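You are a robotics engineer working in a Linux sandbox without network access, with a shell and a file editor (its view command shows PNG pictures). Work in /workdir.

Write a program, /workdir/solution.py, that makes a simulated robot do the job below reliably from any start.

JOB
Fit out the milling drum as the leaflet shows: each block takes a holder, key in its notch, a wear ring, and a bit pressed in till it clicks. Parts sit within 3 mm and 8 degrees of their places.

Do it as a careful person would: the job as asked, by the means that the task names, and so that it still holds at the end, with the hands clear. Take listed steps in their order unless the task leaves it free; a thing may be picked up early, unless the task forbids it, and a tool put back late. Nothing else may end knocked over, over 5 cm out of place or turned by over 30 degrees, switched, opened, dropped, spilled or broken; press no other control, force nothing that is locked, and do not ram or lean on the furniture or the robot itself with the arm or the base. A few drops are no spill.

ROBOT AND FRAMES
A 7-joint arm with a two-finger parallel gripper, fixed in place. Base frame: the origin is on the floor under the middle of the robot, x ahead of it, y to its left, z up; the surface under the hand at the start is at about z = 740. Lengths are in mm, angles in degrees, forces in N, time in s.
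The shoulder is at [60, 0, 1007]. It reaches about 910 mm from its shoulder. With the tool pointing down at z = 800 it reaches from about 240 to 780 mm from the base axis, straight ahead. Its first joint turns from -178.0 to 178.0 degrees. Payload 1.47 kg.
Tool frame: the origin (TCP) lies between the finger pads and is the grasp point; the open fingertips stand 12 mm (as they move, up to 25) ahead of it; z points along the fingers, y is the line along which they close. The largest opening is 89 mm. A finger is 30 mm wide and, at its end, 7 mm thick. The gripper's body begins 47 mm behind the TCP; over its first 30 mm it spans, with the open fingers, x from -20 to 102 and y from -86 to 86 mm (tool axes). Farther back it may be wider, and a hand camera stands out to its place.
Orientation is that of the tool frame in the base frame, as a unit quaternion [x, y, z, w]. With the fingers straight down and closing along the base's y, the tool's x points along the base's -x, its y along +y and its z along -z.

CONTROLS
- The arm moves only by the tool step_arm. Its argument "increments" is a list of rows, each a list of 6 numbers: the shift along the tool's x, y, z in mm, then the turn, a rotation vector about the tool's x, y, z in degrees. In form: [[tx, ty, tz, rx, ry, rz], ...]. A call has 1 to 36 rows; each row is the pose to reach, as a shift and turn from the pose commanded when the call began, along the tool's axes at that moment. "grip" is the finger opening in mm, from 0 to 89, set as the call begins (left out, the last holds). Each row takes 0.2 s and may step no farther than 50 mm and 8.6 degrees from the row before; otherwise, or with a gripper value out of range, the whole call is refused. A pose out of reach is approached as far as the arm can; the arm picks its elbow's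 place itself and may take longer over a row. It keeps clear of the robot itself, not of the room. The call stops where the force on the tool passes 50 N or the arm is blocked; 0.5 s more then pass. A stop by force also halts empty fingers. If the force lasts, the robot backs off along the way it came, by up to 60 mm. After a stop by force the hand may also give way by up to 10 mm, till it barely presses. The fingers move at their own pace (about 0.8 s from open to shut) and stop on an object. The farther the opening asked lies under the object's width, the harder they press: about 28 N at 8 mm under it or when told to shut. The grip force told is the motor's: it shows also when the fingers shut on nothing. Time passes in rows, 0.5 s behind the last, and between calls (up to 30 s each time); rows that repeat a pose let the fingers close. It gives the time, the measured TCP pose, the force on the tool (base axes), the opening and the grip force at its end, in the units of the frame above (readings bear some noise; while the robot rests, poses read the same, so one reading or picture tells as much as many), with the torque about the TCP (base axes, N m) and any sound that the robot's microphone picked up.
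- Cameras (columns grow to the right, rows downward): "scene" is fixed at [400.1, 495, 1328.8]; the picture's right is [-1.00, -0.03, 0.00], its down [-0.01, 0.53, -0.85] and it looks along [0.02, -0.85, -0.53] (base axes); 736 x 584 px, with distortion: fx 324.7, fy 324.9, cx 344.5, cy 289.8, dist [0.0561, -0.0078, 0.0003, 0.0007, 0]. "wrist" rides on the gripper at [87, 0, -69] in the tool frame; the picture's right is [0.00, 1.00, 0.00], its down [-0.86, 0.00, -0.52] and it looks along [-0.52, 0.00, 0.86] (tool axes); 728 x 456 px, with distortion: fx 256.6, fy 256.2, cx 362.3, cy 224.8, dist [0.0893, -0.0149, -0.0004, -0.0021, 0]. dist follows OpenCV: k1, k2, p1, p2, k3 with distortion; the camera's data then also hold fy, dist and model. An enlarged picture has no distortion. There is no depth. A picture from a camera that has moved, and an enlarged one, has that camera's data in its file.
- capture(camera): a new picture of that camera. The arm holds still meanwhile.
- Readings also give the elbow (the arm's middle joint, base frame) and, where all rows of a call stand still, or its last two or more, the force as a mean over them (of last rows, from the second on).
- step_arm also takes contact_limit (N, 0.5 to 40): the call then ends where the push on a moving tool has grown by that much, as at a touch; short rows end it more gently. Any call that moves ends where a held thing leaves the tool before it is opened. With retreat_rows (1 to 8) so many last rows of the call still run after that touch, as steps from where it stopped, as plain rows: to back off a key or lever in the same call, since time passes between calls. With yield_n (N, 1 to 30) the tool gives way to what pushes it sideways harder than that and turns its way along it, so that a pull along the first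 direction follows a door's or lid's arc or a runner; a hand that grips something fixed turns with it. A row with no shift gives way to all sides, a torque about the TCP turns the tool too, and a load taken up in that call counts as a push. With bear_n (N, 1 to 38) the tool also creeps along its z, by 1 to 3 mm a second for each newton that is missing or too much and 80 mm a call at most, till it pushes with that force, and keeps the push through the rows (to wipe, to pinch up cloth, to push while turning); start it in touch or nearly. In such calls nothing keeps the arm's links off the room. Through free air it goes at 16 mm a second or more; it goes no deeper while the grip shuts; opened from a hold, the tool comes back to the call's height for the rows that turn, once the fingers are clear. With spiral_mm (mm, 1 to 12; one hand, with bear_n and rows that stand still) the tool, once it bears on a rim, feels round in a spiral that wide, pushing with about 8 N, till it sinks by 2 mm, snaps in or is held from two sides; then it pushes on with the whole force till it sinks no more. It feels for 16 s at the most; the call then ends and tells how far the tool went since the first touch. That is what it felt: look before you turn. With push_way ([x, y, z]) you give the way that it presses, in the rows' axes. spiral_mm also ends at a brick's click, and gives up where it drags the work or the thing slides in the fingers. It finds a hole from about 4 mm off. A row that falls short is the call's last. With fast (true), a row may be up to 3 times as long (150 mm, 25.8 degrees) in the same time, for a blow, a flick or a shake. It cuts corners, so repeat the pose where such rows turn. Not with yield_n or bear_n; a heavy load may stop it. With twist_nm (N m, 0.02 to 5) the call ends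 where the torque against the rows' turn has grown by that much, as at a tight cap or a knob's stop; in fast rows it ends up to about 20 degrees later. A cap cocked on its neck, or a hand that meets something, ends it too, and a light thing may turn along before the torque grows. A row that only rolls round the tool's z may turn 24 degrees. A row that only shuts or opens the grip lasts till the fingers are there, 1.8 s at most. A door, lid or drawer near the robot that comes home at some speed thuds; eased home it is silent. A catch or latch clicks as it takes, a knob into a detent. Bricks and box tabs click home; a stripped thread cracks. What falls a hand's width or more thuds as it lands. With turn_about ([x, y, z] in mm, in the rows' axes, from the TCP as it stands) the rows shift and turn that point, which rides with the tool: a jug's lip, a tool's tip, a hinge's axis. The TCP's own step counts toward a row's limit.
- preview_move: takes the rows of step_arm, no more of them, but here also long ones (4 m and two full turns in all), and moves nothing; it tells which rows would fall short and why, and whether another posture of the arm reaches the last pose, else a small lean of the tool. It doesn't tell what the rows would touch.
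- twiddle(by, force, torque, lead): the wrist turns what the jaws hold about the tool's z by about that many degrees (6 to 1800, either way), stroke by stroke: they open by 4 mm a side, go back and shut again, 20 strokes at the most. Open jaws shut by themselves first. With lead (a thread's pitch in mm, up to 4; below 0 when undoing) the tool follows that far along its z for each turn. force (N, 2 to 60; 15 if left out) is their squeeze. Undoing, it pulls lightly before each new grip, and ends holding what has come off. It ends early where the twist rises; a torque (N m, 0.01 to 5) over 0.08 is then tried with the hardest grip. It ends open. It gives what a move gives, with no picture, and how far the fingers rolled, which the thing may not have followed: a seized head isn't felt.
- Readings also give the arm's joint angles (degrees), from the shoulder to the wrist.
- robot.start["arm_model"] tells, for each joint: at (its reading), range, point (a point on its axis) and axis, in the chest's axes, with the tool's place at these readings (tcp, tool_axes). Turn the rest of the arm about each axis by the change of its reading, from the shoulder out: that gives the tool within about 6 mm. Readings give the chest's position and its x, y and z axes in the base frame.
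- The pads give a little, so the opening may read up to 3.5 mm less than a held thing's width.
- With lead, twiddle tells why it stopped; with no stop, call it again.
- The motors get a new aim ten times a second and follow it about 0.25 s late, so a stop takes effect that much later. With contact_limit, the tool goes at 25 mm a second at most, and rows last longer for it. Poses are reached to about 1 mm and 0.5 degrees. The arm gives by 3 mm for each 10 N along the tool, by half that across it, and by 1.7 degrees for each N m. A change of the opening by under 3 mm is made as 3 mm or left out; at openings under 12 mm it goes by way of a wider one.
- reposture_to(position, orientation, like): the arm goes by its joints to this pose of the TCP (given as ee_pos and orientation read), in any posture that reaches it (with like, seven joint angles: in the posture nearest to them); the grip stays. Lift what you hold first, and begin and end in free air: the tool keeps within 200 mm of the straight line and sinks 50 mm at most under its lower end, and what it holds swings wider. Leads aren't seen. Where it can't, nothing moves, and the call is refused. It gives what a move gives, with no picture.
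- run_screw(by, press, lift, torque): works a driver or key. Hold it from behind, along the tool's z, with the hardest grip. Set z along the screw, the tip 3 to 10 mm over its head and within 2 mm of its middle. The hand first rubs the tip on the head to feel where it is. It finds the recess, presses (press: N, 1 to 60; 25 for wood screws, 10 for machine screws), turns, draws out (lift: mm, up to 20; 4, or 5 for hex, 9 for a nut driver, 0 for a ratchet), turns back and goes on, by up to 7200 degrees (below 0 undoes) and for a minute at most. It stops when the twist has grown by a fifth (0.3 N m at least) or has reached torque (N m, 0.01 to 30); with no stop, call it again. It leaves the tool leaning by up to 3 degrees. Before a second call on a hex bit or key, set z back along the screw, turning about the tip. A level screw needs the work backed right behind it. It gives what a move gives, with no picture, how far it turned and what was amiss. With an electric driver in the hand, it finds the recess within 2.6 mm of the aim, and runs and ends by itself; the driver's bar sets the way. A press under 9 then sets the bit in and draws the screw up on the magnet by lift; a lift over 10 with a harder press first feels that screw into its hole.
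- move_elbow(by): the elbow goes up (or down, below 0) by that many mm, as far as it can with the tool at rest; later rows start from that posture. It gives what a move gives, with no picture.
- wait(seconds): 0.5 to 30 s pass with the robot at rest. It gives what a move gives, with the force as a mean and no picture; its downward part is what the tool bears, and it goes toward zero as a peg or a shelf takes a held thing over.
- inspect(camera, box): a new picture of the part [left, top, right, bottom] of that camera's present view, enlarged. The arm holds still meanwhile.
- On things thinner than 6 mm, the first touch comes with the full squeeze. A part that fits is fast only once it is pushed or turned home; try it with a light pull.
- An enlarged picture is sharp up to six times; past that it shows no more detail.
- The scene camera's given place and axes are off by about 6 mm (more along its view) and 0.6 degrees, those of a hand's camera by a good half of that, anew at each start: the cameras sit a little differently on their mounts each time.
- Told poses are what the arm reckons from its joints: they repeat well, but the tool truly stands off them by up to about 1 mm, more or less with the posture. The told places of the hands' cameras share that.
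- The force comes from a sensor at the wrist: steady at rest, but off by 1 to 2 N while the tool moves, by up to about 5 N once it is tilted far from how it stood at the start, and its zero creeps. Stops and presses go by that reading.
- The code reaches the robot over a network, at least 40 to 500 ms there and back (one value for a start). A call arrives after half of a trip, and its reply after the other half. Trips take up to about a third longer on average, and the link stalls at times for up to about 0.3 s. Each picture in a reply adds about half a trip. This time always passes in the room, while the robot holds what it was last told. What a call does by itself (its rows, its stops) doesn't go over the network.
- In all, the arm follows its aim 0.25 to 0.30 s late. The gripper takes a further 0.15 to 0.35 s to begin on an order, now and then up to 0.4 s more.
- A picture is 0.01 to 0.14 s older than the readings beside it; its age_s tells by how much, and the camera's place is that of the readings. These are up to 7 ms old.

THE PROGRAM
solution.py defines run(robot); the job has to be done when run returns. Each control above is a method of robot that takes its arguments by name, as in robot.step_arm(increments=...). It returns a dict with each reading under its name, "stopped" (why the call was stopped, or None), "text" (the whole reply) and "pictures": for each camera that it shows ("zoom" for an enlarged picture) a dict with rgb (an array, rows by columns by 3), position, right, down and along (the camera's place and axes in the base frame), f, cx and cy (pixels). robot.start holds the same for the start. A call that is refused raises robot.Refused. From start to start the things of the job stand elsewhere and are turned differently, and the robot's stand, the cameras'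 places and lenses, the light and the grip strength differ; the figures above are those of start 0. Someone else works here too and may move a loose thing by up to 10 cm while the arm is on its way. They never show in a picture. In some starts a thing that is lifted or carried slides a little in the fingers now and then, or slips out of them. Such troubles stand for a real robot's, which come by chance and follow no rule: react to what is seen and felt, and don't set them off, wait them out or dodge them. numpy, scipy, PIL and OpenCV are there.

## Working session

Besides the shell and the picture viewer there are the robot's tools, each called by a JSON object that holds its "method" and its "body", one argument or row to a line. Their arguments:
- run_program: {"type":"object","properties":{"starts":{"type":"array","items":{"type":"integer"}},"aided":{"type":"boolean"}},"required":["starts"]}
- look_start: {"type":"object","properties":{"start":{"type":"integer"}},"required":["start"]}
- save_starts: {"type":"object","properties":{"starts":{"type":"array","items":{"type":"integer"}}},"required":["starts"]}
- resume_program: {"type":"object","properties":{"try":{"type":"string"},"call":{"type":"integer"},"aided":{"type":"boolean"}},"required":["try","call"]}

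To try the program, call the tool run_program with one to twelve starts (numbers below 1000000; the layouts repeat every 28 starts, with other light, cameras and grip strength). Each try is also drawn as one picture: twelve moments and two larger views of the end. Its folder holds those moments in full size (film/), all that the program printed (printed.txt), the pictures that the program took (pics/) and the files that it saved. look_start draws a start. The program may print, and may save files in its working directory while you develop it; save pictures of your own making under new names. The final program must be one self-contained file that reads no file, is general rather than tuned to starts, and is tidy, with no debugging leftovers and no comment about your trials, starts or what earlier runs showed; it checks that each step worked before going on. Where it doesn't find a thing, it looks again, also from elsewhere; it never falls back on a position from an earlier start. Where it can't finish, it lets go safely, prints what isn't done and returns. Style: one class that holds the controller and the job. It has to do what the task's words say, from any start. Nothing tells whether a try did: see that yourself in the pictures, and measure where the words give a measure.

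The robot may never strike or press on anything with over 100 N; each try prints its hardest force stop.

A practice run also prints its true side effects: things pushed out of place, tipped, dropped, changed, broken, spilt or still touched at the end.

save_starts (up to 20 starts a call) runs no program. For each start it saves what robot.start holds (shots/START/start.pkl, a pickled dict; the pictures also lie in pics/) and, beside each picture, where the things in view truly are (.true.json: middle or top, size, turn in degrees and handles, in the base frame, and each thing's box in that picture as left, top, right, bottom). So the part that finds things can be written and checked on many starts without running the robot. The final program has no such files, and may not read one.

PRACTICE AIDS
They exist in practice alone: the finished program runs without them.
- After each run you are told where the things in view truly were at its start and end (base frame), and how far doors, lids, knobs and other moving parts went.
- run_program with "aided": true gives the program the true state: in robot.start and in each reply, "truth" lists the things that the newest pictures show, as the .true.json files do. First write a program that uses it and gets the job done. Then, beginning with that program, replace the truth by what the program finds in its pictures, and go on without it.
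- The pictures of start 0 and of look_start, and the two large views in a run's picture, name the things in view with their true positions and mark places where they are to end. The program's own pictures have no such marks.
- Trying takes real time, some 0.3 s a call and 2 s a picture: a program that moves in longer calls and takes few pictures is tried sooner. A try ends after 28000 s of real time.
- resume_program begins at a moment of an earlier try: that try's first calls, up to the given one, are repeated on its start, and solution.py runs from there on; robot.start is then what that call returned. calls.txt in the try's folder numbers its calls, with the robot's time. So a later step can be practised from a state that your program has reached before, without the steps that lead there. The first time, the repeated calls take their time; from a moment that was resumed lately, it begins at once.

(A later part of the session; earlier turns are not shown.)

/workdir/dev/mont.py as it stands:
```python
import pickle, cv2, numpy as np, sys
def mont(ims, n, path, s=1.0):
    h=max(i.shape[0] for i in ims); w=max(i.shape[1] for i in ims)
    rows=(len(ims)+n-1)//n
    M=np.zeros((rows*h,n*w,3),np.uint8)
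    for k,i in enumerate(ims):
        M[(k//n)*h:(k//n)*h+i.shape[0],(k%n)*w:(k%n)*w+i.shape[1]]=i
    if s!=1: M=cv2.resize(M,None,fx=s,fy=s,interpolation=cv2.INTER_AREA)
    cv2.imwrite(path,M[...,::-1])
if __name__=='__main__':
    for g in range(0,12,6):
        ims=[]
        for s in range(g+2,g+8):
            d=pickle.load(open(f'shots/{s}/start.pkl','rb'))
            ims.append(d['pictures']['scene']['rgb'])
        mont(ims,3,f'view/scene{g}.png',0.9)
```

{"method": "run_program", "body": {
  "starts": [99,104,105,106,108,109,110,112,113,114,115,116]
}}

```text
start 99: the program ran to its end; ended at 930 s after 505 calls; force stops 0; side effects: none; picture: runs/039_start99/film.png
truly, at the start (base frame, mm): bit holder middle [387.0, 105.0, 781.0], turned 109.0 degrees; wear ring middle [480.0, -349.0, 745.0], turned -104.0 degrees; bit holder middle [467.0, 201.0, 761.0], turned -169.0 degrees; wear ring middle [407.0, -24.0, 745.0], turned 138.0 degrees; bit holder middle [613.0, 201.0, 781.0], turned -96.0 degrees; wear ring middle [516.0, -583.0, 745.0], turned -29.0 degrees; bit holder middle [581.0, 275.0, 781.0], turned -120.0 degrees; wear ring middle [635.0, -493.0, 745.0], turned 55.0 degrees; cutter bit middle [745.0, -77.0, 759.0], turned -132.0 degrees; cutter bit middle [345.0, -465.0, 759.0], turned 173.0 degrees; cutter bit middle [572.0, -531.0, 759.0], turned -154.0 degrees; cutter bit middle [386.0, -218.0, 759.0], turned -36.0 degrees; holder block middle [480.0, 313.0, 758.0], turned -97.0 degrees
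truly, at the end (base frame, mm): bit holder middle [601.0, -171.0, 853.0], turned -90.0 degrees; wear ring middle [592.0, -171.0, 892.0], turned -133.0 degrees; bit holder middle [492.0, 70.0, 879.0], turned -90.0 degrees; wear ring middle [471.0, 70.0, 914.0], turned -74.0 degrees; bit holder middle [565.0, -90.0, 865.0], turned -89.0 degrees; wear ring middle [552.0, -90.0, 904.0], turned -30.0 degrees; bit holder middle [529.0, -10.0, 874.0], turned -89.0 degrees; wear ring middle [512.0, -10.0, 911.0], turned -170.0 degrees; cutter bit middle [508.0, -10.0, 920.0], turned -80.0 degrees; cutter bit middle [589.0, -171.0, 901.0], turned -85.0 degrees; cutter bit middle [549.0, -90.0, 913.0], turned 32.0 degrees; cutter bit middle [466.0, 70.0, 922.0], turned 7.0 degrees; leaflet middle [865.0, 21.0, 873.0], turned -76.0 degrees; bit block middle [590.0, -385.0, 760.0], turned -90.0 degrees
Setback: the bit isn't where it was.
The drum is fitted out.

start 104: the program ran to its end; ended at 892 s after 574 calls; force stops 0; side effects: none; picture: runs/039_start104/film.png
truly, at the start (base frame, mm): bit holder middle [349.0, 164.0, 781.0], turned -23.0 degrees; wear ring middle [323.0, -54.0, 745.0], turned -33.0 degrees; bit holder middle [476.0, 244.0, 791.0], turned 60.0 degrees; wear ring middle [490.0, -453.0, 745.0], turned 109.0 degrees; bit holder middle [628.0, 207.0, 781.0], turned -99.0 degrees; wear ring middle [381.0, -261.0, 745.0], turned -169.0 degrees; bit holder middle [622.0, 285.0, 781.0], turned 131.0 degrees; wear ring middle [395.0, -180.0, 745.0], turned 114.0 degrees; cutter bit middle [596.0, -315.0, 788.0], turned -164.0 degrees; cutter bit middle [437.0, -354.0, 759.0], turned -95.0 degrees; cutter bit middle [435.0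, -173.0, 760.0], turned -88.0 degrees; cutter bit middle [703.0, -231.0, 789.0], turned 65.0 degrees
truly, at the end (base frame, mm): bit holder middle [479.0, 90.0, 874.0], turned -90.0 degrees; wear ring middle [462.0, 90.0, 911.0], turned 87.0 degrees; bit holder middle [443.0, 170.0, 879.0], turned -90.0 degrees; wear ring middle [502.0, 10.0, 903.0], turned -158.0 degrees; bit holder middle [551.0, -70.0, 853.0], turned -90.0 degrees; wear ring middle [541.0, -70.0, 892.0], turned -140.0 degrees; bit holder middle [516.0, 10.0, 865.0], turned -90.0 degrees; wear ring middle [422.0, 170.0, 914.0], turned -137.0 degrees; cutter bit middle [500.0, 10.0, 913.0], turned -96.0 degrees; cutter bit middle [458.0, 90.0, 919.0], turned -72.0 degrees; cutter bit middle [417.0, 169.0, 922.0], turned 0.0 degrees; cutter bit middle [540.0, -70.0, 902.0], turned 90.0 degrees; bit block middle [614.0, -227.0, 760.0], turned -71.0 degrees; leaflet middle [855.0, 67.0, 873.0], turned -102.0 degrees
Setback: the ring slipped out of the fingers.
Setback: the bit slipped out of the fingers.
The drum is fitted out.

start 105: the program ran to its end; ended at 1092 s after 629 calls; force stops 0; side effects: wj holder3 on the floor; picture: runs/039_start105/film.png
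truly, at the start (base frame, mm): bit holder middle [597.0, 425.0, 781.0], turned 14.0 degrees; wear ring middle [330.0, -275.0, 745.0], turned 66.0 degrees; bit holder middle [628.0, 261.0, 781.0], turned -153.0 degrees; wear ring middle [374.0, -178.0, 745.0], turned 93.0 degrees; bit holder middle [283.0, 224.0, 781.0], turned -170.0 degrees; wear ring middle [412.0, -366.0, 745.0], turned 47.0 degrees; bit holder middle [494.0, 559.0, 781.0], turned -96.0 degrees; wear ring middle [332.0, -73.0, 745.0], turned -159.0 degrees; cutter bit middle [359.0, 22.0, 759.0], turned 83.0 degrees; cutter bit middle [643.0, -239.0, 759.0], turned 15.0 degrees; cutter bit middle [310.0, -166.0, 759.0], turned -79.0 degrees; cutter bit middle [298.0, -114.0, 759.0], turned 102.0 degrees; holder block middle [460.0, 435.0, 758.0], turned -90.0 degrees
truly, at the end (base frame, mm): bit holder middle [516.0, 60.0, 865.0], turned -91.0 degrees; wear ring middle [502.0, 60.0, 903.0], turned 171.0 degrees; bit holder middle [551.0, -21.0, 853.0], turned -89.0 degrees; wear ring middle [542.0, -20.0, 892.0], turned 123.0 degrees; bit holder middle [324.0, 350.0, 20.0], turned 134.0 degrees; wear ring middle [462.0, 140.0, 911.0], turned -125.0 degrees; bit holder middle [480.0, 140.0, 874.0], turned -89.0 degrees; wear ring middle [332.0, -73.0, 745.0], turned -159.0 degrees; cutter bit middle [359.0, 22.0, 759.0], turned 83.0 degrees; cutter bit middle [540.0, -21.0, 902.0], turned -79.0 degrees; cutter bit middle [499.0, 60.0, 913.0], turned 134.0 degrees; cutter bit middle [458.0, 140.0, 920.0], turned -56.0 degrees; bit block middle [541.0, -196.0, 760.0], turned -112.0 degrees; leaflet middle [851.0, 148.0, 873.0], turned -86.0 degrees
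Setback: the holder isn't where it was.
Setback: had to look for a holder.
Setback: had to look for a holder.
Setback: had to look for a holder.
Setback: had to look for a holder.
Setback: had to look for a holder.
Setback: had to look for a holder.
Setback: had to look for a holder.
Setback: had to look for a holder.
Setback: had to look for a holder.
Not done: the holder of block 4, the ring of block 4, the bit of block 4.

start 106: the program ran to its end; ended at 909 s after 518 calls; force stops 0; side effects: none; picture: runs/039_start106/film.png
truly, at the start (base frame, mm): bit holder middle [124.0, 496.0, 781.0], turned 123.0 degrees; wear ring middle [519.0, 20.0, 745.0], turned -157.0 degrees; bit holder middle [228.0, 483.0, 781.0], turned 172.0 degrees; wear ring middle [629.0, 378.0, 745.0], turned 142.0 degrees; bit holder middle [227.0, 279.0, 781.0], turned 89.0 degrees; wear ring middle [350.0, 184.0, 745.0], turned -168.0 degrees; bit holder middle [209.0, 685.0, 781.0], turned 23.0 degrees; wear ring middle [778.0, -24.0, 745.0], turned 132.0 degrees; cutter bit middle [490.0, -8.0, 759.0], turned -172.0 degrees; cutter bit middle [611.0, -85.0, 759.0], turned 136.0 degrees; cutter bit middle [533.0, 144.0, 759.0], turned -77.0 degrees; cutter bit middle [784.0, 211.0, 759.0], turned -49.0 degrees; bit block middle [665.0, 132.0, 760.0], turned -36.0 degrees
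truly, at the end (base frame, mm): bit holder middle [381.0, 367.0, 874.0], turned -45.0 degrees; wear ring middle [369.0, 355.0, 911.0], turned -109.0 degrees; bit holder middle [464.0, 336.0, 865.0], turned -45.0 degrees; wear ring middle [538.0, 298.0, 892.0], turned 128.0 degrees; bit holder middle [545.0, 305.0, 853.0], turned -45.0 degrees; wear ring middle [454.0, 327.0, 903.0], turned 142.0 degrees; bit holder middle [299.0, 398.0, 879.0], turned -46.0 degrees; wear ring middle [284.0, 383.0, 914.0], turned 92.0 degrees; cutter bit middle [537.0, 297.0, 902.0], turned -4.0 degrees; cutter bit middle [452.0, 325.0, 914.0], turned 178.0 degrees; cutter bit middle [280.0, 379.0, 922.0], turned 125.0 degrees; cutter bit middle [367.0, 352.0, 920.0], turned 70.0 degrees; leaflet middle [692.0, 562.0, 873.0], turned -43.0 degrees; bit block middle [665.0, 132.0, 760.0], turned -36.0 degrees
Setback: the bit slipped out of the fingers.
The drum is fitted out.

start 108: the program ran to its end; ended at 939 s after 506 calls; force stops 0; side effects: none; picture: runs/039_start108/film.png
truly, at the start (base frame, mm): bit holder middle [71.0, 429.0, 781.0], turned 167.0 degrees; wear ring middle [290.0, 237.0, 745.0], turned 11.0 degrees; bit holder middle [168.0, 629.0, 781.0], turned 139.0 degrees; wear ring middle [634.0, 178.0, 745.0], turned -120.0 degrees; bit holder middle [194.0, 340.0, 781.0], turned -152.0 degrees; wear ring middle [510.0, 12.0, 745.0], turned -176.0 degrees; bit holder middle [158.0, 753.0, 781.0], turned 114.0 degrees; wear ring middle [470.0, 162.0, 745.0], turned -150.0 degrees; cutter bit middle [697.0, 206.0, 759.0], turned -113.0 degrees; cutter bit middle [467.0, 163.0, 764.0], turned -107.0 degrees; cutter bit middle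 [572.0, 152.0, 759.0], turned -86.0 degrees; cutter bit middle [626.0, 373.0, 759.0], turned -26.0 degrees; holder block middle [53.0, 668.0, 758.0], turned -45.0 degrees
truly, at the end (base frame, mm): bit holder middle [275.0, 473.0, 874.0], turned -45.0 degrees; wear ring middle [432.0, 404.0, 892.0], turned -6.0 degrees; bit holder middle [357.0, 442.0, 865.0], turned -45.0 degrees; wear ring middle [348.0, 433.0, 903.0], turned -102.0 degrees; bit holder middle [439.0, 411.0, 852.0], turned -45.0 degrees; wear ring middle [263.0, 461.0, 911.0], turned 50.0 degrees; bit holder middle [193.0, 504.0, 879.0], turned -45.0 degrees; wear ring middle [178.0, 489.0, 914.0], turned -57.0 degrees; cutter bit middle [430.0, 403.0, 903.0], turned -27.0 degrees; cutter bit middle [346.0, 431.0, 913.0], turned 68.0 degrees; cutter bit middle [174.0, 486.0, 922.0], turned 24.0 degrees; cutter bit middle [260.0, 458.0, 920.0], turned 37.0 degrees; bit block middle [559.0, 260.0, 760.0], turned -59.0 degrees; leaflet middle [487.0, 658.0, 873.0], turned -59.0 degrees
The drum is fitted out.

start 109: the program ran to its end; ended at 1274 s after 825 calls; force stops 0; side effects: wj tooth4 on the floor; picture: runs/039_start109/film.png
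truly, at the start (base frame, mm): bit holder middle [393.0, 208.0, 781.0], turned 27.0 degrees; wear ring middle [359.0, -375.0, 745.0], turned -72.0 degrees; bit holder middle [534.0, 321.0, 781.0], turned 139.0 degrees; wear ring middle [476.0, -234.0, 745.0], turned 115.0 degrees; bit holder middle [617.0, 484.0, 781.0], turned 58.0 degrees; wear ring middle [523.0, -403.0, 745.0], turned -55.0 degrees; bit holder middle [373.0, 464.0, 781.0], turned -33.0 degrees; wear ring middle [385.0, -245.0, 745.0], turned -149.0 degrees; cutter bit middle [344.0, -99.0, 759.0], turned 44.0 degrees; cutter bit middle [725.0, -312.0, 759.0], turned -164.0 degrees; cutter bit middle [645.0, -191.0, 759.0], turned 17.0 degrees; cutter bit middle [463.0, -295.0, 759.0], turned -74.0 degrees; holder block middle [433.0, 351.0, 758.0], turned -98.0 degrees
truly, at the end (base frame, mm): bit holder middle [493.0, 170.0, 879.0], turned -89.0 degrees; wear ring middle [512.0, 90.0, 911.0], turned 6.0 degrees; bit holder middle [600.0, -70.0, 852.0], turned -89.0 degrees; wear ring middle [591.0, -70.0, 892.0], turned 113.0 degrees; bit holder middle [566.0, 10.0, 865.0], turned -90.0 degrees; wear ring middle [472.0, 170.0, 914.0], turned 41.0 degrees; bit holder middle [529.0, 90.0, 874.0], turned -90.0 degrees; wear ring middle [552.0, 10.0, 904.0], turned -117.0 degrees; cutter bit middle [549.0, 10.0, 913.0], turned 44.0 degrees; cutter bit middle [589.0, -70.0, 901.0], turned 144.0 degrees; cutter bit middle [509.0, 90.0, 920.0], turned -19.0 degrees; cutter bit middle [142.0, -327.0, 19.0], turned -81.0 degrees; leaflet middle [870.0, 150.0, 873.0], turned -88.0 degrees; bit block middle [590.0, -285.0, 760.0], turned -90.0 degrees
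Setback: the holder slipped out of the fingers.
Setback: the holder's key doesn't show.
Setback: the bit isn't where it was.
Setback: the bit slipped out of the fingers.
Setback: the bit isn't where it was.
Setback: had to look for a bit.
Setback: had to look for a bit.
Setback: had to look for a bit.
Setback: had to look for a bit.
Setback: had to look for a bit.
Setback: had to look for a bit.
Setback: had to look for a bit.
Setback: had to look for a bit.
Setback: had to look for a bit.
Not done: the bit of block 4.

start 110: the program ran to its end; ended at 1845 s after 898 calls; force stops 0; side effects: wj ring4 on the floor; picture: runs/039_start110/film.png
truly, at the start (base frame, mm): bit holder middle [145.0, 638.0, 781.0], turned -109.0 degrees; wear ring middle [663.0, 54.0, 745.0], turned -36.0 degrees; bit holder middle [257.0, 425.0, 781.0], turned 149.0 degrees; wear ring middle [492.0, 163.0, 745.0], turned 8.0 degrees; bit holder middle [136.0, 476.0, 781.0], turned 118.0 degrees; wear ring middle [836.0, 20.0, 745.0], turned 75.0 degrees; bit holder middle [81.0, 554.0, 781.0], turned -123.0 degrees; wear ring middle [636.0, 174.0, 745.0], turned -7.0 degrees; cutter bit middle [738.0, -10.0, 759.0], turned 100.0 degrees; cutter bit middle [684.0, 190.0, 759.0], turned -44.0 degrees; cutter bit middle [572.0, -18.0, 759.0], turned 168.0 degrees; cutter bit middle [654.0, 414.0, 759.0], turned -78.0 degrees
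truly, at the end (base frame, mm): bit holder middle [370.0, 398.0, 879.0], turned -44.0 degrees; wear ring middle [525.0, 327.0, 903.0], turned 37.0 degrees; bit holder middle [616.0, 304.0, 852.0], turned -44.0 degrees; wear ring middle [609.0, 298.0, 892.0], turned -111.0 degrees; bit holder middle [452.0, 367.0, 874.0], turned -45.0 degrees; wear ring middle [440.0, 355.0, 911.0], turned 29.0 degrees; bit holder middle [534.0, 336.0, 865.0], turned -45.0 degrees; cutter bit middle [608.0, 297.0, 902.0], turned -88.0 degrees; cutter bit middle [523.0, 325.0, 913.0], turned 113.0 degrees; cutter bit middle [437.0, 353.0, 920.0], turned 112.0 degrees; cutter bit middle [654.0, 414.0, 759.0], turned -78.0 degrees; bit block middle [760.0, 145.0, 760.0], turned -45.0 degrees; leaflet middle [711.0, 612.0, 873.0], turned -52.0 degrees
Setback: the holder isn't where it was.
Setback: the holder slipped out of the fingers.
Setback: the holder isn't where it was.
Setback: the ring slipped out of the fingers.
Setback: had to look for a ring.
Setback: had to look for a ring.
Setback: had to look for a ring.
Setback: had to look for a ring.
Setback: had to look for a ring.
Setback: the ring isn't where it was.
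Setback: had to look for a ring.
Setback: had to look for a ring.
Not done: the ring of block 4, the bit of block 4.

start 112: the program ran to its end; ended at 876 s after 520 calls; force stops 0; side effects: none; picture: runs/039_start112/film.png
truly, at the start (base frame, mm): bit holder middle [722.0, 43.0, 781.0], turned 58.0 degrees; wear ring middle [191.0, -320.0, 745.0], turned -93.0 degrees; bit holder middle [710.0, -109.0, 781.0], turned 135.0 degrees; wear ring middle [218.0, -240.0, 745.0], turned 156.0 degrees; bit holder middle [587.0, -277.0, 781.0], turned 86.0 degrees; wear ring middle [104.0, -356.0, 745.0], turned 86.0 degrees; bit holder middle [523.0, -105.0, 791.0], turned 154.0 degrees; wear ring middle [27.0, -432.0, 745.0], turned 142.0 degrees; cutter bit middle [287.0, -175.0, 759.0], turned -174.0 degrees; cutter bit middle [273.0, -529.0, 759.0], turned 49.0 degrees; cutter bit middle [95.0, -616.0, 759.0], turned 126.0 degrees; cutter bit middle [292.0, -750.0, 759.0], turned 178.0 degrees
truly, at the end (base frame, mm): bit holder middle [469.0, -157.0, 879.0], turned -135.0 degrees; wear ring middle [368.0, -397.0, 892.0], turned 116.0 degrees; bit holder middle [438.0, -240.0, 874.0], turned -135.0 degrees; wear ring middle [454.0, -142.0, 914.0], turned -88.0 degrees; bit holder middle [375.0, -404.0, 853.0], turned -134.0 degrees; wear ring middle [398.0, -313.0, 903.0], turned 114.0 degrees; bit holder middle [407.0, -322.0, 865.0], turned -134.0 degrees; wear ring middle [426.0, -228.0, 911.0], turned -142.0 degrees; cutter bit middle [423.0, -225.0, 920.0], turned -4.0 degrees; cutter bit middle [395.0, -311.0, 913.0], turned 147.0 degrees; cutter bit middle [367.0, -396.0, 903.0], turned -132.0 degrees; cutter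 bit middle [450.0, -139.0, 922.0], turned -83.0 degrees; leaflet middle [628.0, -496.0, 873.0], turned -134.0 degrees
The drum is fitted out.

start 113: the program ran to its end; ended at 1536 s after 918 calls; force stops 0; side effects: none; picture: runs/039_start113/film.png
truly, at the start (base frame, mm): bit holder middle [273.0, 662.0, 781.0], turned 107.0 degrees; wear ring middle [425.0, 114.0, 745.0], turned -51.0 degrees; bit holder middle [94.0, 672.0, 781.0], turned 69.0 degrees; wear ring middle [669.0, 434.0, 745.0], turned -15.0 degrees; bit holder middle [158.0, 379.0, 781.0], turned 10.0 degrees; wear ring middle [541.0, 101.0, 745.0], turned -40.0 degrees; bit holder middle [340.0, 592.0, 781.0], turned 72.0 degrees; wear ring middle [236.0, 334.0, 745.0], turned -151.0 degrees; cutter bit middle [725.0, 222.0, 759.0], turned -14.0 degrees; cutter bit middle [424.0, 54.0, 759.0], turned 93.0 degrees; cutter bit middle [612.0, 473.0, 759.0], turned 88.0 degrees; cutter bit middle [521.0, 478.0, 759.0], turned -61.0 degrees; leaflet middle [516.0, 728.0, 873.0], turned -39.0 degrees; holder block middle [167.0, 743.0, 758.0], turned -43.0 degrees
truly, at the end (base frame, mm): bit holder middle [393.0, 407.0, 865.0], turned -45.0 degrees; wear ring middle [213.0, 454.0, 914.0], turned 19.0 degrees; bit holder middle [311.0, 438.0, 874.0], turned -45.0 degrees; wear ring middle [467.0, 369.0, 892.0], turned -66.0 degrees; bit holder middle [474.0, 375.0, 853.0], turned -43.0 degrees; wear ring middle [298.0, 426.0, 911.0], turned 71.0 degrees; bit holder middle [228.0, 469.0, 879.0], turned -45.0 degrees; wear ring middle [383.0, 398.0, 903.0], turned 6.0 degrees; cutter bit middle [381.0, 394.0, 914.0], turned 89.0 degrees; cutter bit middle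 [465.0, 368.0, 902.0], turned 119.0 degrees; cutter bit middle [295.0, 423.0, 920.0], turned 21.0 degrees; cutter bit middle [209.0, 450.0, 922.0], turned 48.0 degrees
Setback: the holder isn't where it was.
Setback: the holder slipped out of the fingers.
Setback: the fingers didn't get a true hold of the holder.
Setback: the fingers didn't get a true hold of the ring.
Setback: the ring slipped out of the fingers.
Setback: the bit slipped out of the fingers.
Setback: the block doesn't look as it should.
Setback: the block doesn't look as it should.
The drum is fitted out.

start 114: the program ran to its end; ended at 1002 s after 511 calls; force stops 0; side effects: none; picture: runs/039_start114/film.png
truly, at the start (base frame, mm): bit holder middle [619.0, 245.0, 781.0], turned 63.0 degrees; wear ring middle [380.0, -282.0, 745.0], turned -23.0 degrees; bit holder middle [585.0, 365.0, 781.0], turned 78.0 degrees; wear ring middle [458.0, -327.0, 745.0], turned -67.0 degrees; bit holder middle [322.0, 261.0, 781.0], turned -171.0 degrees; wear ring middle [332.0, -10.0, 745.0], turned 91.0 degrees; bit holder middle [599.0, 464.0, 781.0], turned -132.0 degrees; wear ring middle [554.0, -166.0, 745.0], turned 31.0 degrees; cutter bit middle [364.0, -161.0, 759.0], turned 71.0 degrees; cutter bit middle [498.0, -193.0, 759.0], turned -103.0 degrees; cutter bit middle [668.0, -222.0, 759.0], turned 80.0 degrees; cutter bit middle [494.0, -263.0, 759.0], turned 107.0 degrees; bit block middle [584.0, -271.0, 760.0], turned -79.0 degrees
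truly, at the end (base frame, mm): bit holder middle [551.0, -20.0, 853.0], turned -89.0 degrees; wear ring middle [502.0, 60.0, 903.0], turned 39.0 degrees; bit holder middle [479.0, 140.0, 874.0], turned -90.0 degrees; wear ring middle [462.0, 140.0, 911.0], turned -10.0 degrees; bit holder middle [516.0, 60.0, 865.0], turned -90.0 degrees; wear ring middle [422.0, 220.0, 914.0], turned 146.0 degrees; bit holder middle [443.0, 220.0, 879.0], turned -90.0 degrees; wear ring middle [541.0, -20.0, 892.0], turned 106.0 degrees; cutter bit middle [539.0, -20.0, 902.0], turned -86.0 degrees; cutter bit middle [499.0, 60.0, 913.0], turned -67.0 degrees; cutter bit middle [458.0, 140.0, 920.0], turned 72.0 degrees; cutter bit middle [417.0, 220.0, 922.0], turned -49.0 degrees; leaflet middle [822.0, 200.0, 873.0], turned -87.0 degrees
The drum is fitted out.

start 115: the program ran to its end; ended at 950 s after 571 calls; force stops 0; side effects: none; picture: runs/039_start115/film.png
truly, at the start (base frame, mm): bit holder middle [576.0, 298.0, 791.0], turned 19.0 degrees; wear ring middle [434.0, -198.0, 745.0], turned -173.0 degrees; bit holder middle [534.0, 548.0, 781.0], turned -179.0 degrees; wear ring middle [640.0, -382.0, 745.0], turned 93.0 degrees; bit holder middle [423.0, 239.0, 781.0], turned 74.0 degrees; wear ring middle [476.0, -356.0, 745.0], turned -74.0 degrees; bit holder middle [775.0, 419.0, 781.0], turned -19.0 degrees; wear ring middle [432.0, -38.0, 745.0], turned -69.0 degrees; cutter bit middle [598.0, -134.0, 759.0], turned -116.0 degrees; cutter bit middle [436.0, -195.0, 763.0], turned 103.0 degrees; cutter bit middle [505.0, -267.0, 759.0], turned -138.0 degrees; cutter bit middle [806.0, -170.0, 759.0], turned -43.0 degrees
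truly, at the end (base frame, mm): bit holder middle [650.0, -20.0, 852.0], turned -90.0 degrees; wear ring middle [522.0, 220.0, 914.0], turned -43.0 degrees; bit holder middle [543.0, 220.0, 879.0], turned -90.0 degrees; wear ring middle [562.0, 140.0, 911.0], turned -127.0 degrees; bit holder middle [616.0, 60.0, 865.0], turned -90.0 degrees; wear ring middle [602.0, 60.0, 903.0], turned 2.0 degrees; bit holder middle [579.0, 140.0, 874.0], turned -90.0 degrees; wear ring middle [641.0, -21.0, 892.0], turned 172.0 degrees; cutter bit middle [558.0, 140.0, 920.0], turned 174.0 degrees; cutter bit middle [599.0, 60.0, 913.0], turned 72.0 degrees; cutter bit middle [639.0, -20.0, 902.0], turned -85.0 degrees; cutter bit middle [517.0, 220.0, 923.0], turned 84.0 degrees; leaflet middle [916.0, 89.0, 873.0], turned -83.0 degrees; bit block middle [640.0, -235.0, 760.0], turned -90.0 degrees
The drum is fitted out.

start 116: the program ran to its end; ended at 821 s after 506 calls; force stops 0; side effects: none; picture: runs/039_start116/film.png
truly, at the start (base frame, mm): bit holder middle [425.0, 558.0, 781.0], turned -103.0 degrees; wear ring middle [403.0, -262.0, 745.0], turned -173.0 degrees; bit holder middle [326.0, 416.0, 781.0], turned -21.0 degrees; wear ring middle [662.0, -334.0, 745.0], turned 138.0 degrees; bit holder middle [352.0, 289.0, 781.0], turned 39.0 degrees; wear ring middle [420.0, -348.0, 745.0], turned 97.0 degrees; bit holder middle [590.0, 340.0, 781.0], turned 3.0 degrees; wear ring middle [316.0, -58.0, 745.0], turned -112.0 degrees; cutter bit middle [664.0, -156.0, 759.0], turned 112.0 degrees; cutter bit middle [361.0, -195.0, 759.0], turned -119.0 degrees; cutter bit middle [301.0, -318.0, 759.0], turned -16.0 degrees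; cutter bit middle [274.0, -159.0, 759.0], turned 60.0 degrees; holder block middle [527.0, 482.0, 758.0], turned -71.0 degrees
truly, at the end (base frame, mm): bit holder middle [443.0, 220.0, 879.0], turned -89.0 degrees; wear ring middle [541.0, -21.0, 892.0], turned -157.0 degrees; bit holder middle [480.0, 140.0, 874.0], turned -91.0 degrees; wear ring middle [462.0, 140.0, 911.0], turned -29.0 degrees; bit holder middle [516.0, 60.0, 865.0], turned -90.0 degrees; wear ring middle [502.0, 60.0, 903.0], turned -172.0 degrees; bit holder middle [551.0, -21.0, 853.0], turned -90.0 degrees; wear ring middle [422.0, 220.0, 914.0], turned -26.0 degrees; cutter bit middle [540.0, -20.0, 902.0], turned -97.0 degrees; cutter bit middle [499.0, 60.0, 913.0], turned 4.0 degrees; cutter bit middle [458.0, 140.0, 920.0], turned -8.0 degrees; cutter bit middle [417.0, 220.0, 922.0], turned -6.0 degrees; leaflet middle [742.0, 168.0, 873.0], turned -89.0 degrees; bit block middle [540.0, -235.0, 760.0], turned -90.0 degrees
The drum is fitted out.
```

```bash
cd /workdir/dev; grep "slipped" ../runs/039_start*/log.txt | cut -c17-120; for s in 105 109 110; do python3 s.py 039 $s | grep -v "found \[\|had to look\| key " | cut -c1-135 | head -34; done
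```

```text
t104/log.txt:[205 v51] !!! the ring slipped out of the fingers [ -82. -311.   57.]
t104/log.txt:[449 v96] !!! the bit slipped out of the fingers [ -41. -359.   93.]
t106/log.txt:[369 v81] !!! the bit slipped out of the fingers [ -99. -425.   59.]
t109/log.txt:[53 v21] !!! the holder slipped out of the fingers [-82. 227. 143.]
t109/log.txt:[453 v105] !!! the bit slipped out of the fingers [ -18. -302.  218.]
t110/log.txt:[119 v35] !!! the holder slipped out of the fingers [  7. 292. 199.]
t110/log.txt:[486 v109] !!! the ring slipped out of the fingers [ 21. -81. 264.]
t113/log.txt:[192 v51] !!! the holder slipped out of the fingers [ 20. 187. 264.]
t113/log.txt:[396 v92] !!! the ring slipped out of the fingers [-151.   31.  186.]
t113/log.txt:[564 v126] !!! the bit slipped out of the fingers [   2. -335.   90.]
# 039_start105
   ( 72 [54 v20] plan fit holder at [629. 258. 741.] tilt 0 cost 0.4 pitch 0 w44 goal [565. -20. 815.] 1.0 )
[82 v27] refit holder 0.10 [0. -0. -0.][0. 0. 0.]
[82 v27] !!! the holder isn't where it was [-226. 182. 133.]
[83] heard thud
   ( 189 [169 v52] plan fit holder at [496. 559. 741.] tilt 0 cost 1.3 pitch 30 w44 goal [502. 140. 840.] 0.9 )
# 039_start109
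   ( 45 [45 v20] plan fit holder at [392. 209. 740.] tilt 0 cost 0.4 pitch 0 w44 goal [614. -70. 814.] 1.0 )
[53] STOP stopped in row 6: the held thing left the tool; the commanded pose is now the measured one
[53 v21] !!! the holder slipped out of the fingers [-82. 227. 143.]
   ( 99 [99 v35] plan fit holder at [532. 318. 740.] tilt 0 cost 1.1 pitch 0 w44 goal [614. -70. 814.] 1.0 )
[110 v37] in hand 0.71 [0.7 -0.2 -5.7][0.3 -2. 1.7]
[191 v53] plan shift holder at [426. 246. 740.] tilt 0 cost 18.0 pitch 0 w44 goal [630. 380. 740.] 1.0
   ( 360 [343 v84] plan fit ring at [522. -403. 740.] tilt 1 cost 2.0 pitch 15 w44 goal [475. 169. 911.] 0.8 )
[384 v93] refit bit 0.39 [0.5 0.7 -0.1][0.2 -0.7 -0. ]
[384 v93] second thoughts 0.39 [0.5 0.6 0.1][0.3 -0.8 0. ]
[384 v93] !!! the bit isn't where it was [165. -296. 98.]
   ( 441 [441 v104] plan fit bit at [449. -248. 759.] tilt 90 cost 3.4 pitch 75 w38 goal [567. 9. 868.] 0.9 )
[452] STOP stopped in row 4: the held thing left the tool; the commanded pose is now the measured one
[453 v105] !!! the bit slipped out of the fingers [-18. -302. 218.]
[454] heard thud
[545 v130] plan shove bit at [598. -205. 758.] tilt 89 cost 5.4 pitch -12 [96. 30. 0.]
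[551 v131] shoved [30. 9. 2.] [-1.3, -0.5, 3.3] stopped in row 28: the force on the tool changed by as much
[562 v133] refit bit 0.12 [-1.9 1. -0.1][-1.6 1.2 -0. ]
[562 v133] second thoughts 0.26 [-10.1 -52.6 38.4][-85.8 -19.4 -43.6]
[562 v133] !!! the bit isn't where it was [152. -194. 115.]
   ( 628 [597 v149] plan fit bit at [602. -189. 758.] tilt 89 cost 3.6 pitch 75 w38 goal [531. 89. 877.] 0.9 )
# 039_start110
   ( 69 [50 v20] plan fit holder at [256. 422. 741.] tilt 0 cost 0.6 pitch 15 w44 goal [625. 314. 814.] 1.0 )
[82 v26] refit holder 0.11 [-2.6 0.8 1.4][0.2 2.8 0. ]
[82 v26] second thoughts 0.14 [37.8 -12.3 81.4][-145.3 -8.1 64.3]
[82 v26] !!! the holder isn't where it was [-279. 313. 114.]
   ( 109 [109 v34] plan fit holder at [148. 636. 740.] tilt 0 cost 0.5 pitch 0 w44 goal [547. 349. 829.] 0.9 )
[119] STOP stopped in row 3: the held thing left the tool; the commanded pose is now the measured one
[119 v35] !!! the holder slipped out of the fingers [7. 292. 199.]
   ( 171 [153 v45] plan fit holder at [83. 551. 741.] tilt 0 cost 0.5 pitch 0 w44 goal [547. 349. 829.] 0.9 )
[223 v59] plan shove holder at [298. 607. 762.] tilt 90 cost 10.8 pitch -156 [-9. 39. 0.]
[230 v60] shoved [-10. 44. -0.] [0.7, -0.5, 0.1] None
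[244 v63] refit holder 0.11 [2.2 2.3 -1.9][1.9 -2.5 0. ]
[244 v63] second thoughts 0.17 [7.9 -7.7 0.3][1.5 2.7 139.4]
[244 v63] !!! the holder isn't where it was [83. 432. 119.]
[272 v71] plan shift holder at [266. 638. 763.] tilt 91 cost 10.1 pitch -105 w44 goal [106. 695. 762.] 0.0
   ( 352 [352 v86] plan fit ring at [491. 162. 740.] tilt 1 cost 1.4 pitch 0 w44 goal [610. 299. 888.] 1.0 )
[366 v88] in [-0.7 -0.4 -3.3][0.2 0.2 0. ] [-0.8, 1.4, 0.2]
[431 v101] plan roll bit at [717. 225. 758.] tilt 89 cost 8.6 pitch -0 [-9. 8. -0.]
[438 v102] bears [0.68 -0.07 -3.08] [-1.8, -0.6, 5.7]
[439 v102] shoved [-16. 16. -2.] [0.0, -0.9, 5.3] None
[450 v104] refit bit 0.79 [3.2 4.7 0.2][6. -3.6 0. ]
[450 v104] plan shift bit at [706. 236. 755.] tilt 85 cost 7.6 pitch 75 w19 goal [62. 725. 759.] 0.0
   ( 474 [474 v108] plan fit ring at [634. 172. 740.] tilt 1 cost 2.0 pitch 8 w44 goal [357. 385. 911.] 0.8 )
[485] heard thud
[485] STOP the held thing left the tool; the commanded pose is now the measured one
[486] heard thud, thud
[486 v109] !!! the ring slipped out of the fingers [21. -81. 264.]
[487] heard thud, thud
[517 v123] refit bit 0.72 [-3.1 -0.7 -0.9][0.8 0.1 0. ]
[641 v179] plan shift bit at [619. -29. 759.] tilt 89 cost 6.3 pitch 90 w38 goal [685. 86. 759.] 0.0
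[665 v183] refit ring 0.08 [-0. 0.1 -3. ][7.1 -7.5 -0.1]
[665 v183] second thoughts 0.44 [-9. 21.3 13.9][11.5 -42.9 63.7]
[665 v183] !!! the ring isn't where it was [-176. -278. 108.]
[695 v197] refit bit 0.71 [3.2 -0. -0.4][1. -0.2 -0. ]
```

```bash
cd /workdir; ls; cat solution.py; ls dev; ls runs | tail -15
```

```text
dev
pics
runs
shots
solution.py
start0
view
import sys; sys.path.insert(0,'/workdir/dev')
from dbg import *
def run(robot):
    Rec(robot).work()
__pycache__
build.sh
cache
core.py
cover.py
dbg.py
e1.py
e2.py
ed.py
fit0.py
fit15.py
fitdrum.py
fitparts.py
grid.py
lib.py
m.py
mk.py
mont.py
off.py
p1_base.py
p2_arm.py
p3_cam.py
p4_move.py
p5_find.py
p6_plan.py
p7_hand.py
p8_job.py
res.sh
s.py
t1.py
t10.py
t11.py
t12.py
t13.py
t14.py
t15.py
t16.py
t17.py
t18.py
t19.py
t2.py
t20.py
t21.py
t22.py
t23.py
t24.py
t25.py
t26.py
t27.py
t28.py
t29.py
t3.py
t30.py
t31.py
t32.py
t33.py
t34.py
t35.py
t36.py
t37.py
t38.py
t39.py
t4.py
t40.py
t41.py
t42.py
t5.py
t50.py
t51.py
t52.py
t53.py
t54.py
t55.py
t6.py
t7.py
t8.py
t9.py
top.py
tri.py
vv.py
x15.npy
x_drum.npy
038_start109
038_start110
038_start111
039_start104
039_start105
039_start106
039_start108
039_start109
039_start110
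039_start112
039_start113
039_start114
039_start115
039_start116
039_start99
```

```bash
cd /workdir; ls runs/039_start105 | head -60; grep -n "" runs/039_start105/printed.txt | sed -n 1,140p | cut -c1-220
```

```text
calls.txt
film
film.png
log.txt
pics
printed.txt
show022.png
show047.png
show054.png
show146.png
show148.png
show153.png
show158.png
show163.png
show165.png
show167.png
show172.png
show177.png
show182.png
show184.png
show186.png
solution.py
v001.pkl
v002.pkl
v003.pkl
v004.pkl
v005.pkl
v006.pkl
v007.pkl
v008.pkl
v009.pkl
v010.pkl
v011.pkl
v012.pkl
v013.pkl
v014.pkl
v015.pkl
v016.pkl
v017.pkl
v018.pkl
v019.pkl
v020.pkl
v021.pkl
v022.pkl
v023.pkl
v024.pkl
v025.pkl
v026.pkl
v027.pkl
v028.pkl
v029.pkl
v030.pkl
v031.pkl
v032.pkl
v033.pkl
v034.pkl
v035.pkl
v036.pkl
v037.pkl
v038.pkl
1:Setback: the holder isn't where it was.
2:Setback: had to look for a holder.
3:Setback: had to look for a holder.
4:Setback: had to look for a holder.
5:Setback: had to look for a holder.
6:Setback: had to look for a holder.
7:Setback: had to look for a holder.
8:Setback: had to look for a holder.
9:Setback: had to look for a holder.
10:Setback: had to look for a holder.
11:Not done: the holder of block 4, the ring of block 4, the bit of block 4.
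```

```bash
cd /workdir; sed -n 70,95p runs/039_start105/calls.txt | cut -c1-260; cat dev/vv.py
```

```text
70 116.7 s step_arm
71 118.5 s step_arm
72 118.6 s inspect
73 121.4 s step_arm
74 123.1 s reposture_to
75 124.1 s step_arm
76 124.2 s inspect
77 125.9 s reposture_to
78 126.0 s inspect
79 128.0 s reposture_to
80 128.0 s inspect
81 130.6 s reposture_to
82 130.6 s inspect
83 132.2 s step_arm
84 133.5 s reposture_to
85 134.7 s reposture_to
86 134.8 s inspect
87 135.8 s reposture_to
88 135.9 s inspect
89 137.3 s reposture_to
90 137.4 s inspect
91 138.4 s reposture_to
92 138.4 s inspect
93 158.9 s reposture_to
94 161.4 s reposture_to
95 161.4 s inspect
"""vv.py RUNDIR ncol scale n... : montage of recorded views"""
import sys,pickle,cv2,os
sys.path.insert(0,'/workdir/dev')
from mont import mont
D=sys.argv[1]; D=D if D.startswith('/') else '/workdir/runs/'+D; ims=[]
for n in sys.argv[4:]:
    n=int(n); f=f'{D}/show{n:03d}.png'
    im=cv2.imread(f)[...,::-1].copy() if os.path.exists(f) else cv2.imdecode(pickle.load(open(f'{D}/v{n:03d}.pkl','rb'))['png'],1)
    s=float(sys.argv[3]); im=cv2.resize(im,None,fx=s,fy=s,interpolation=cv2.INTER_AREA); cv2.putText(im,str(n),(5,22),0,0.7,(255,0,255),2); ims.append(im)
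mont(ims,int(sys.argv[2]),'/workdir/view/a.png')
```

```bash
cd /workdir; sed -n 1,70p runs/039_start105/log.txt | cut -c1-240; python3 dev/vv.py 039_start105 3 0.7 22 23 24 25 26 27 28 29 30
```

```text
[38 v16] try bit 0.68 [ 649. -237.  760.]
[38 v16] try bit 0.72 [353.  23. 760.]
[38 v16] try bit 0.73 [ 305. -113.  760.]
[38 v16] try bit 0.72 [ 316. -165.  760.]
[38 v16] try holder 0.64 [629. 259. 791.]
[38 v16] try holder 0.61 [596. 428. 791.]
[38 v16] try holder 0.65 [496. 559. 791.]
[38 v16] try holder 0.62 [283. 222. 791.]
[38 v16] try ring 0.89 [ 412. -366.  745.]
[38 v16] try ring 0.91 [ 374. -177.  746.]
[38 v16] try ring 0.89 [ 331. -274.  746.]
[38 v16] try ring 0.88 [332. -73. 746.]
[38 v16] found [0, 0, 0]
== state 38 holder 0 t=50
[50 v19] refit holder 0.71 [-1.4 -1.3 -0.6][-0.8  0.9 -0. ]
[54 v20] refit holder 0.70 [-0. -0.  0.][ 0. -0.  0.]
[54 v20] key 40.99 0.00
[54 v20] refit holder 0.74 [-0.2 -0.1  0.1][-0.   0.2 -0.8]
== state 54 holder 0 t=85
[54 v20] plan fit holder at [629. 258. 741.] tilt 0 cost 0.4 pitch 0 w44 goal [565. -20. 815.] 1.0
[59 v21] refit holder 0.74 [ 0.4 -0.2  0.1][0.1 0.  0. ]
[60 v21] down [-0.4 -0.5  0.5][ 0.   0.2 -0. ] None
[61 v21] grip 44.00 44.00 [0.6, -0.2, 0.1]
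[62 v21] lift 44.00 [-0.2, -0.1, -6.1] None [ 0.  0. 30.]
[62 v21] carry [[139.0, 159.0, 127.0], [138.0, -41.0, 127.0]]
[67 v22] in hand 0.68 [-0.2 -0.1  0.1][-0.1 -0.4  0. ]
[67 v22] seat 0.83 [-0.2  0.3  0.1][-0.  0.  0.] 48
[69 v22] in [-0.3 -0.1 -0.6][ 0.  -0.1 -0.2] [-2.2, -0.3, -1.8]
[72 v23] refit holder 0.77 [ 0.4 -0.1 -0. ][-0.1  0.  -0. ]
== state 72 holder 1 t=118
[80 v26] refit holder 0.75 [-1.  -0.  -0.6][-0.3  0.6  0. ]
[82 v27] refit holder 0.10 [ 0. -0. -0.][0. 0. 0.]
[82 v27] !!! the holder isn't where it was [-226.  182.  133.]
[83] heard thud
[114 v41] refit bit 0.67 [-0.   0.2  0.1][ 0.3 -0.  -0. ]
[114 v41] refit bit 0.70 [-0.2 -0.5  0. ][-0.1  0.2 -0. ]
[114 v41] refit bit 0.72 [0.1 0.8 0.4][-0.2  0.4  0. ]
[114 v41] refit bit 0.72 [-0. -0. -0.][-0.3  0.1 -0. ]
[114 v41] refit holder 0.61 [ 0.4  0.8 -0.3][ 0.6 -0.5 -0. ]
[114 v41] refit holder 0.64 [-0.1 -0.1  0.3][ 0.1 -0.1  0. ]
[114 v41] refit ring 0.91 [-0.1 -0.1 -0.6][-0.2  0.1  0. ]
[114 v41] refit ring 0.90 [-0.2  0.1  0.2][ 0.2 -0.1  0. ]
[114 v41] refit ring 0.91 [-0.1 -0.1  0. ][ 0.1 -0.4  0. ]
[114 v41] refit ring 0.93 [0.1 0.3 0.8][ 0.1 -0.6 -0. ]
[114 v41] seated holder 1 0.21 [ 0.6 -0.1  8.3][-0.1  0.7 -0. ]
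[114 v41] seated holder 2 0.20 [-0.6 -0.2  4.2][ 0.7 -1.   0. ]
[114 v41] seated holder 3 0.21 [ 0.   0.2 17. ][-1.2 -0.4  0. ]
[114 v41] found [1, 0, 0]
== state 114 holder 1 t=179
[126 v44] refit holder 0.76 [-0.9 -0.4  0.4][-0.1  0.7  0. ]
[131 v45] refit holder 0.67 [-0.  0.  0.][-0. -0. -0.]
[131 v45] key 22.31 3.00
[131 v45] refit holder 0.76 [ 0.  -0.   0.1][-0.  -0.  -1.3]
== state 131 holder 1 t=221
[131 v45] plan fit holder at [596. 428. 741.] tilt 0 cost 0.6 pitch 15 w44 goal [534.  60. 829.] 0.9
[136 v46] refit holder 0.74 [0.3 0.1 0.1][-0. -0. -0.]
[137 v46] down [ 0.1 -0.4  0.6][ 0.1  0.2 -0.1] None
[138 v46] grip 44.00 44.00 [0.5, 0.0, 0.0]
[139 v46] lift 44.00 [-0.3, 0.0, -6.1] None [ 0.  0. 30.]
[139 v46] carry [[105.0, 328.0, 127.0], [35.0, 289.0, 127.0]]
[145 v47] in hand 0.69 [-0.4  0.3 -0.2][ 0.  -0.3 -0. ]
[145 v47] seat 0.88 [-0.   0.1 -0. ][-0. -0. -0.] 66
[147 v47] in [ 0.6  0.1 -0. ][-0.  -0.2 -0.2] [-0.3, -0.3, -5.4]
[150 v48] refit holder 0.84 [ 0.4  0.2 -0.1][0.1 0.  0. ]
== state 150 holder 2 t=254
[164 v51] refit holder 0.71 [-1.3 -0.3 -0. ][0.1 1.  0. ]
[169 v52] refit holder 0.66 [ 0. -0. -0.][0. 0. 0.]
[169 v52] key 28.31 0.00
[169 v52] refit holder 0.72 [ 0.1 -0.1 -0.1][-0. -0. -1.]
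== state 169 holder 2 t=279
```

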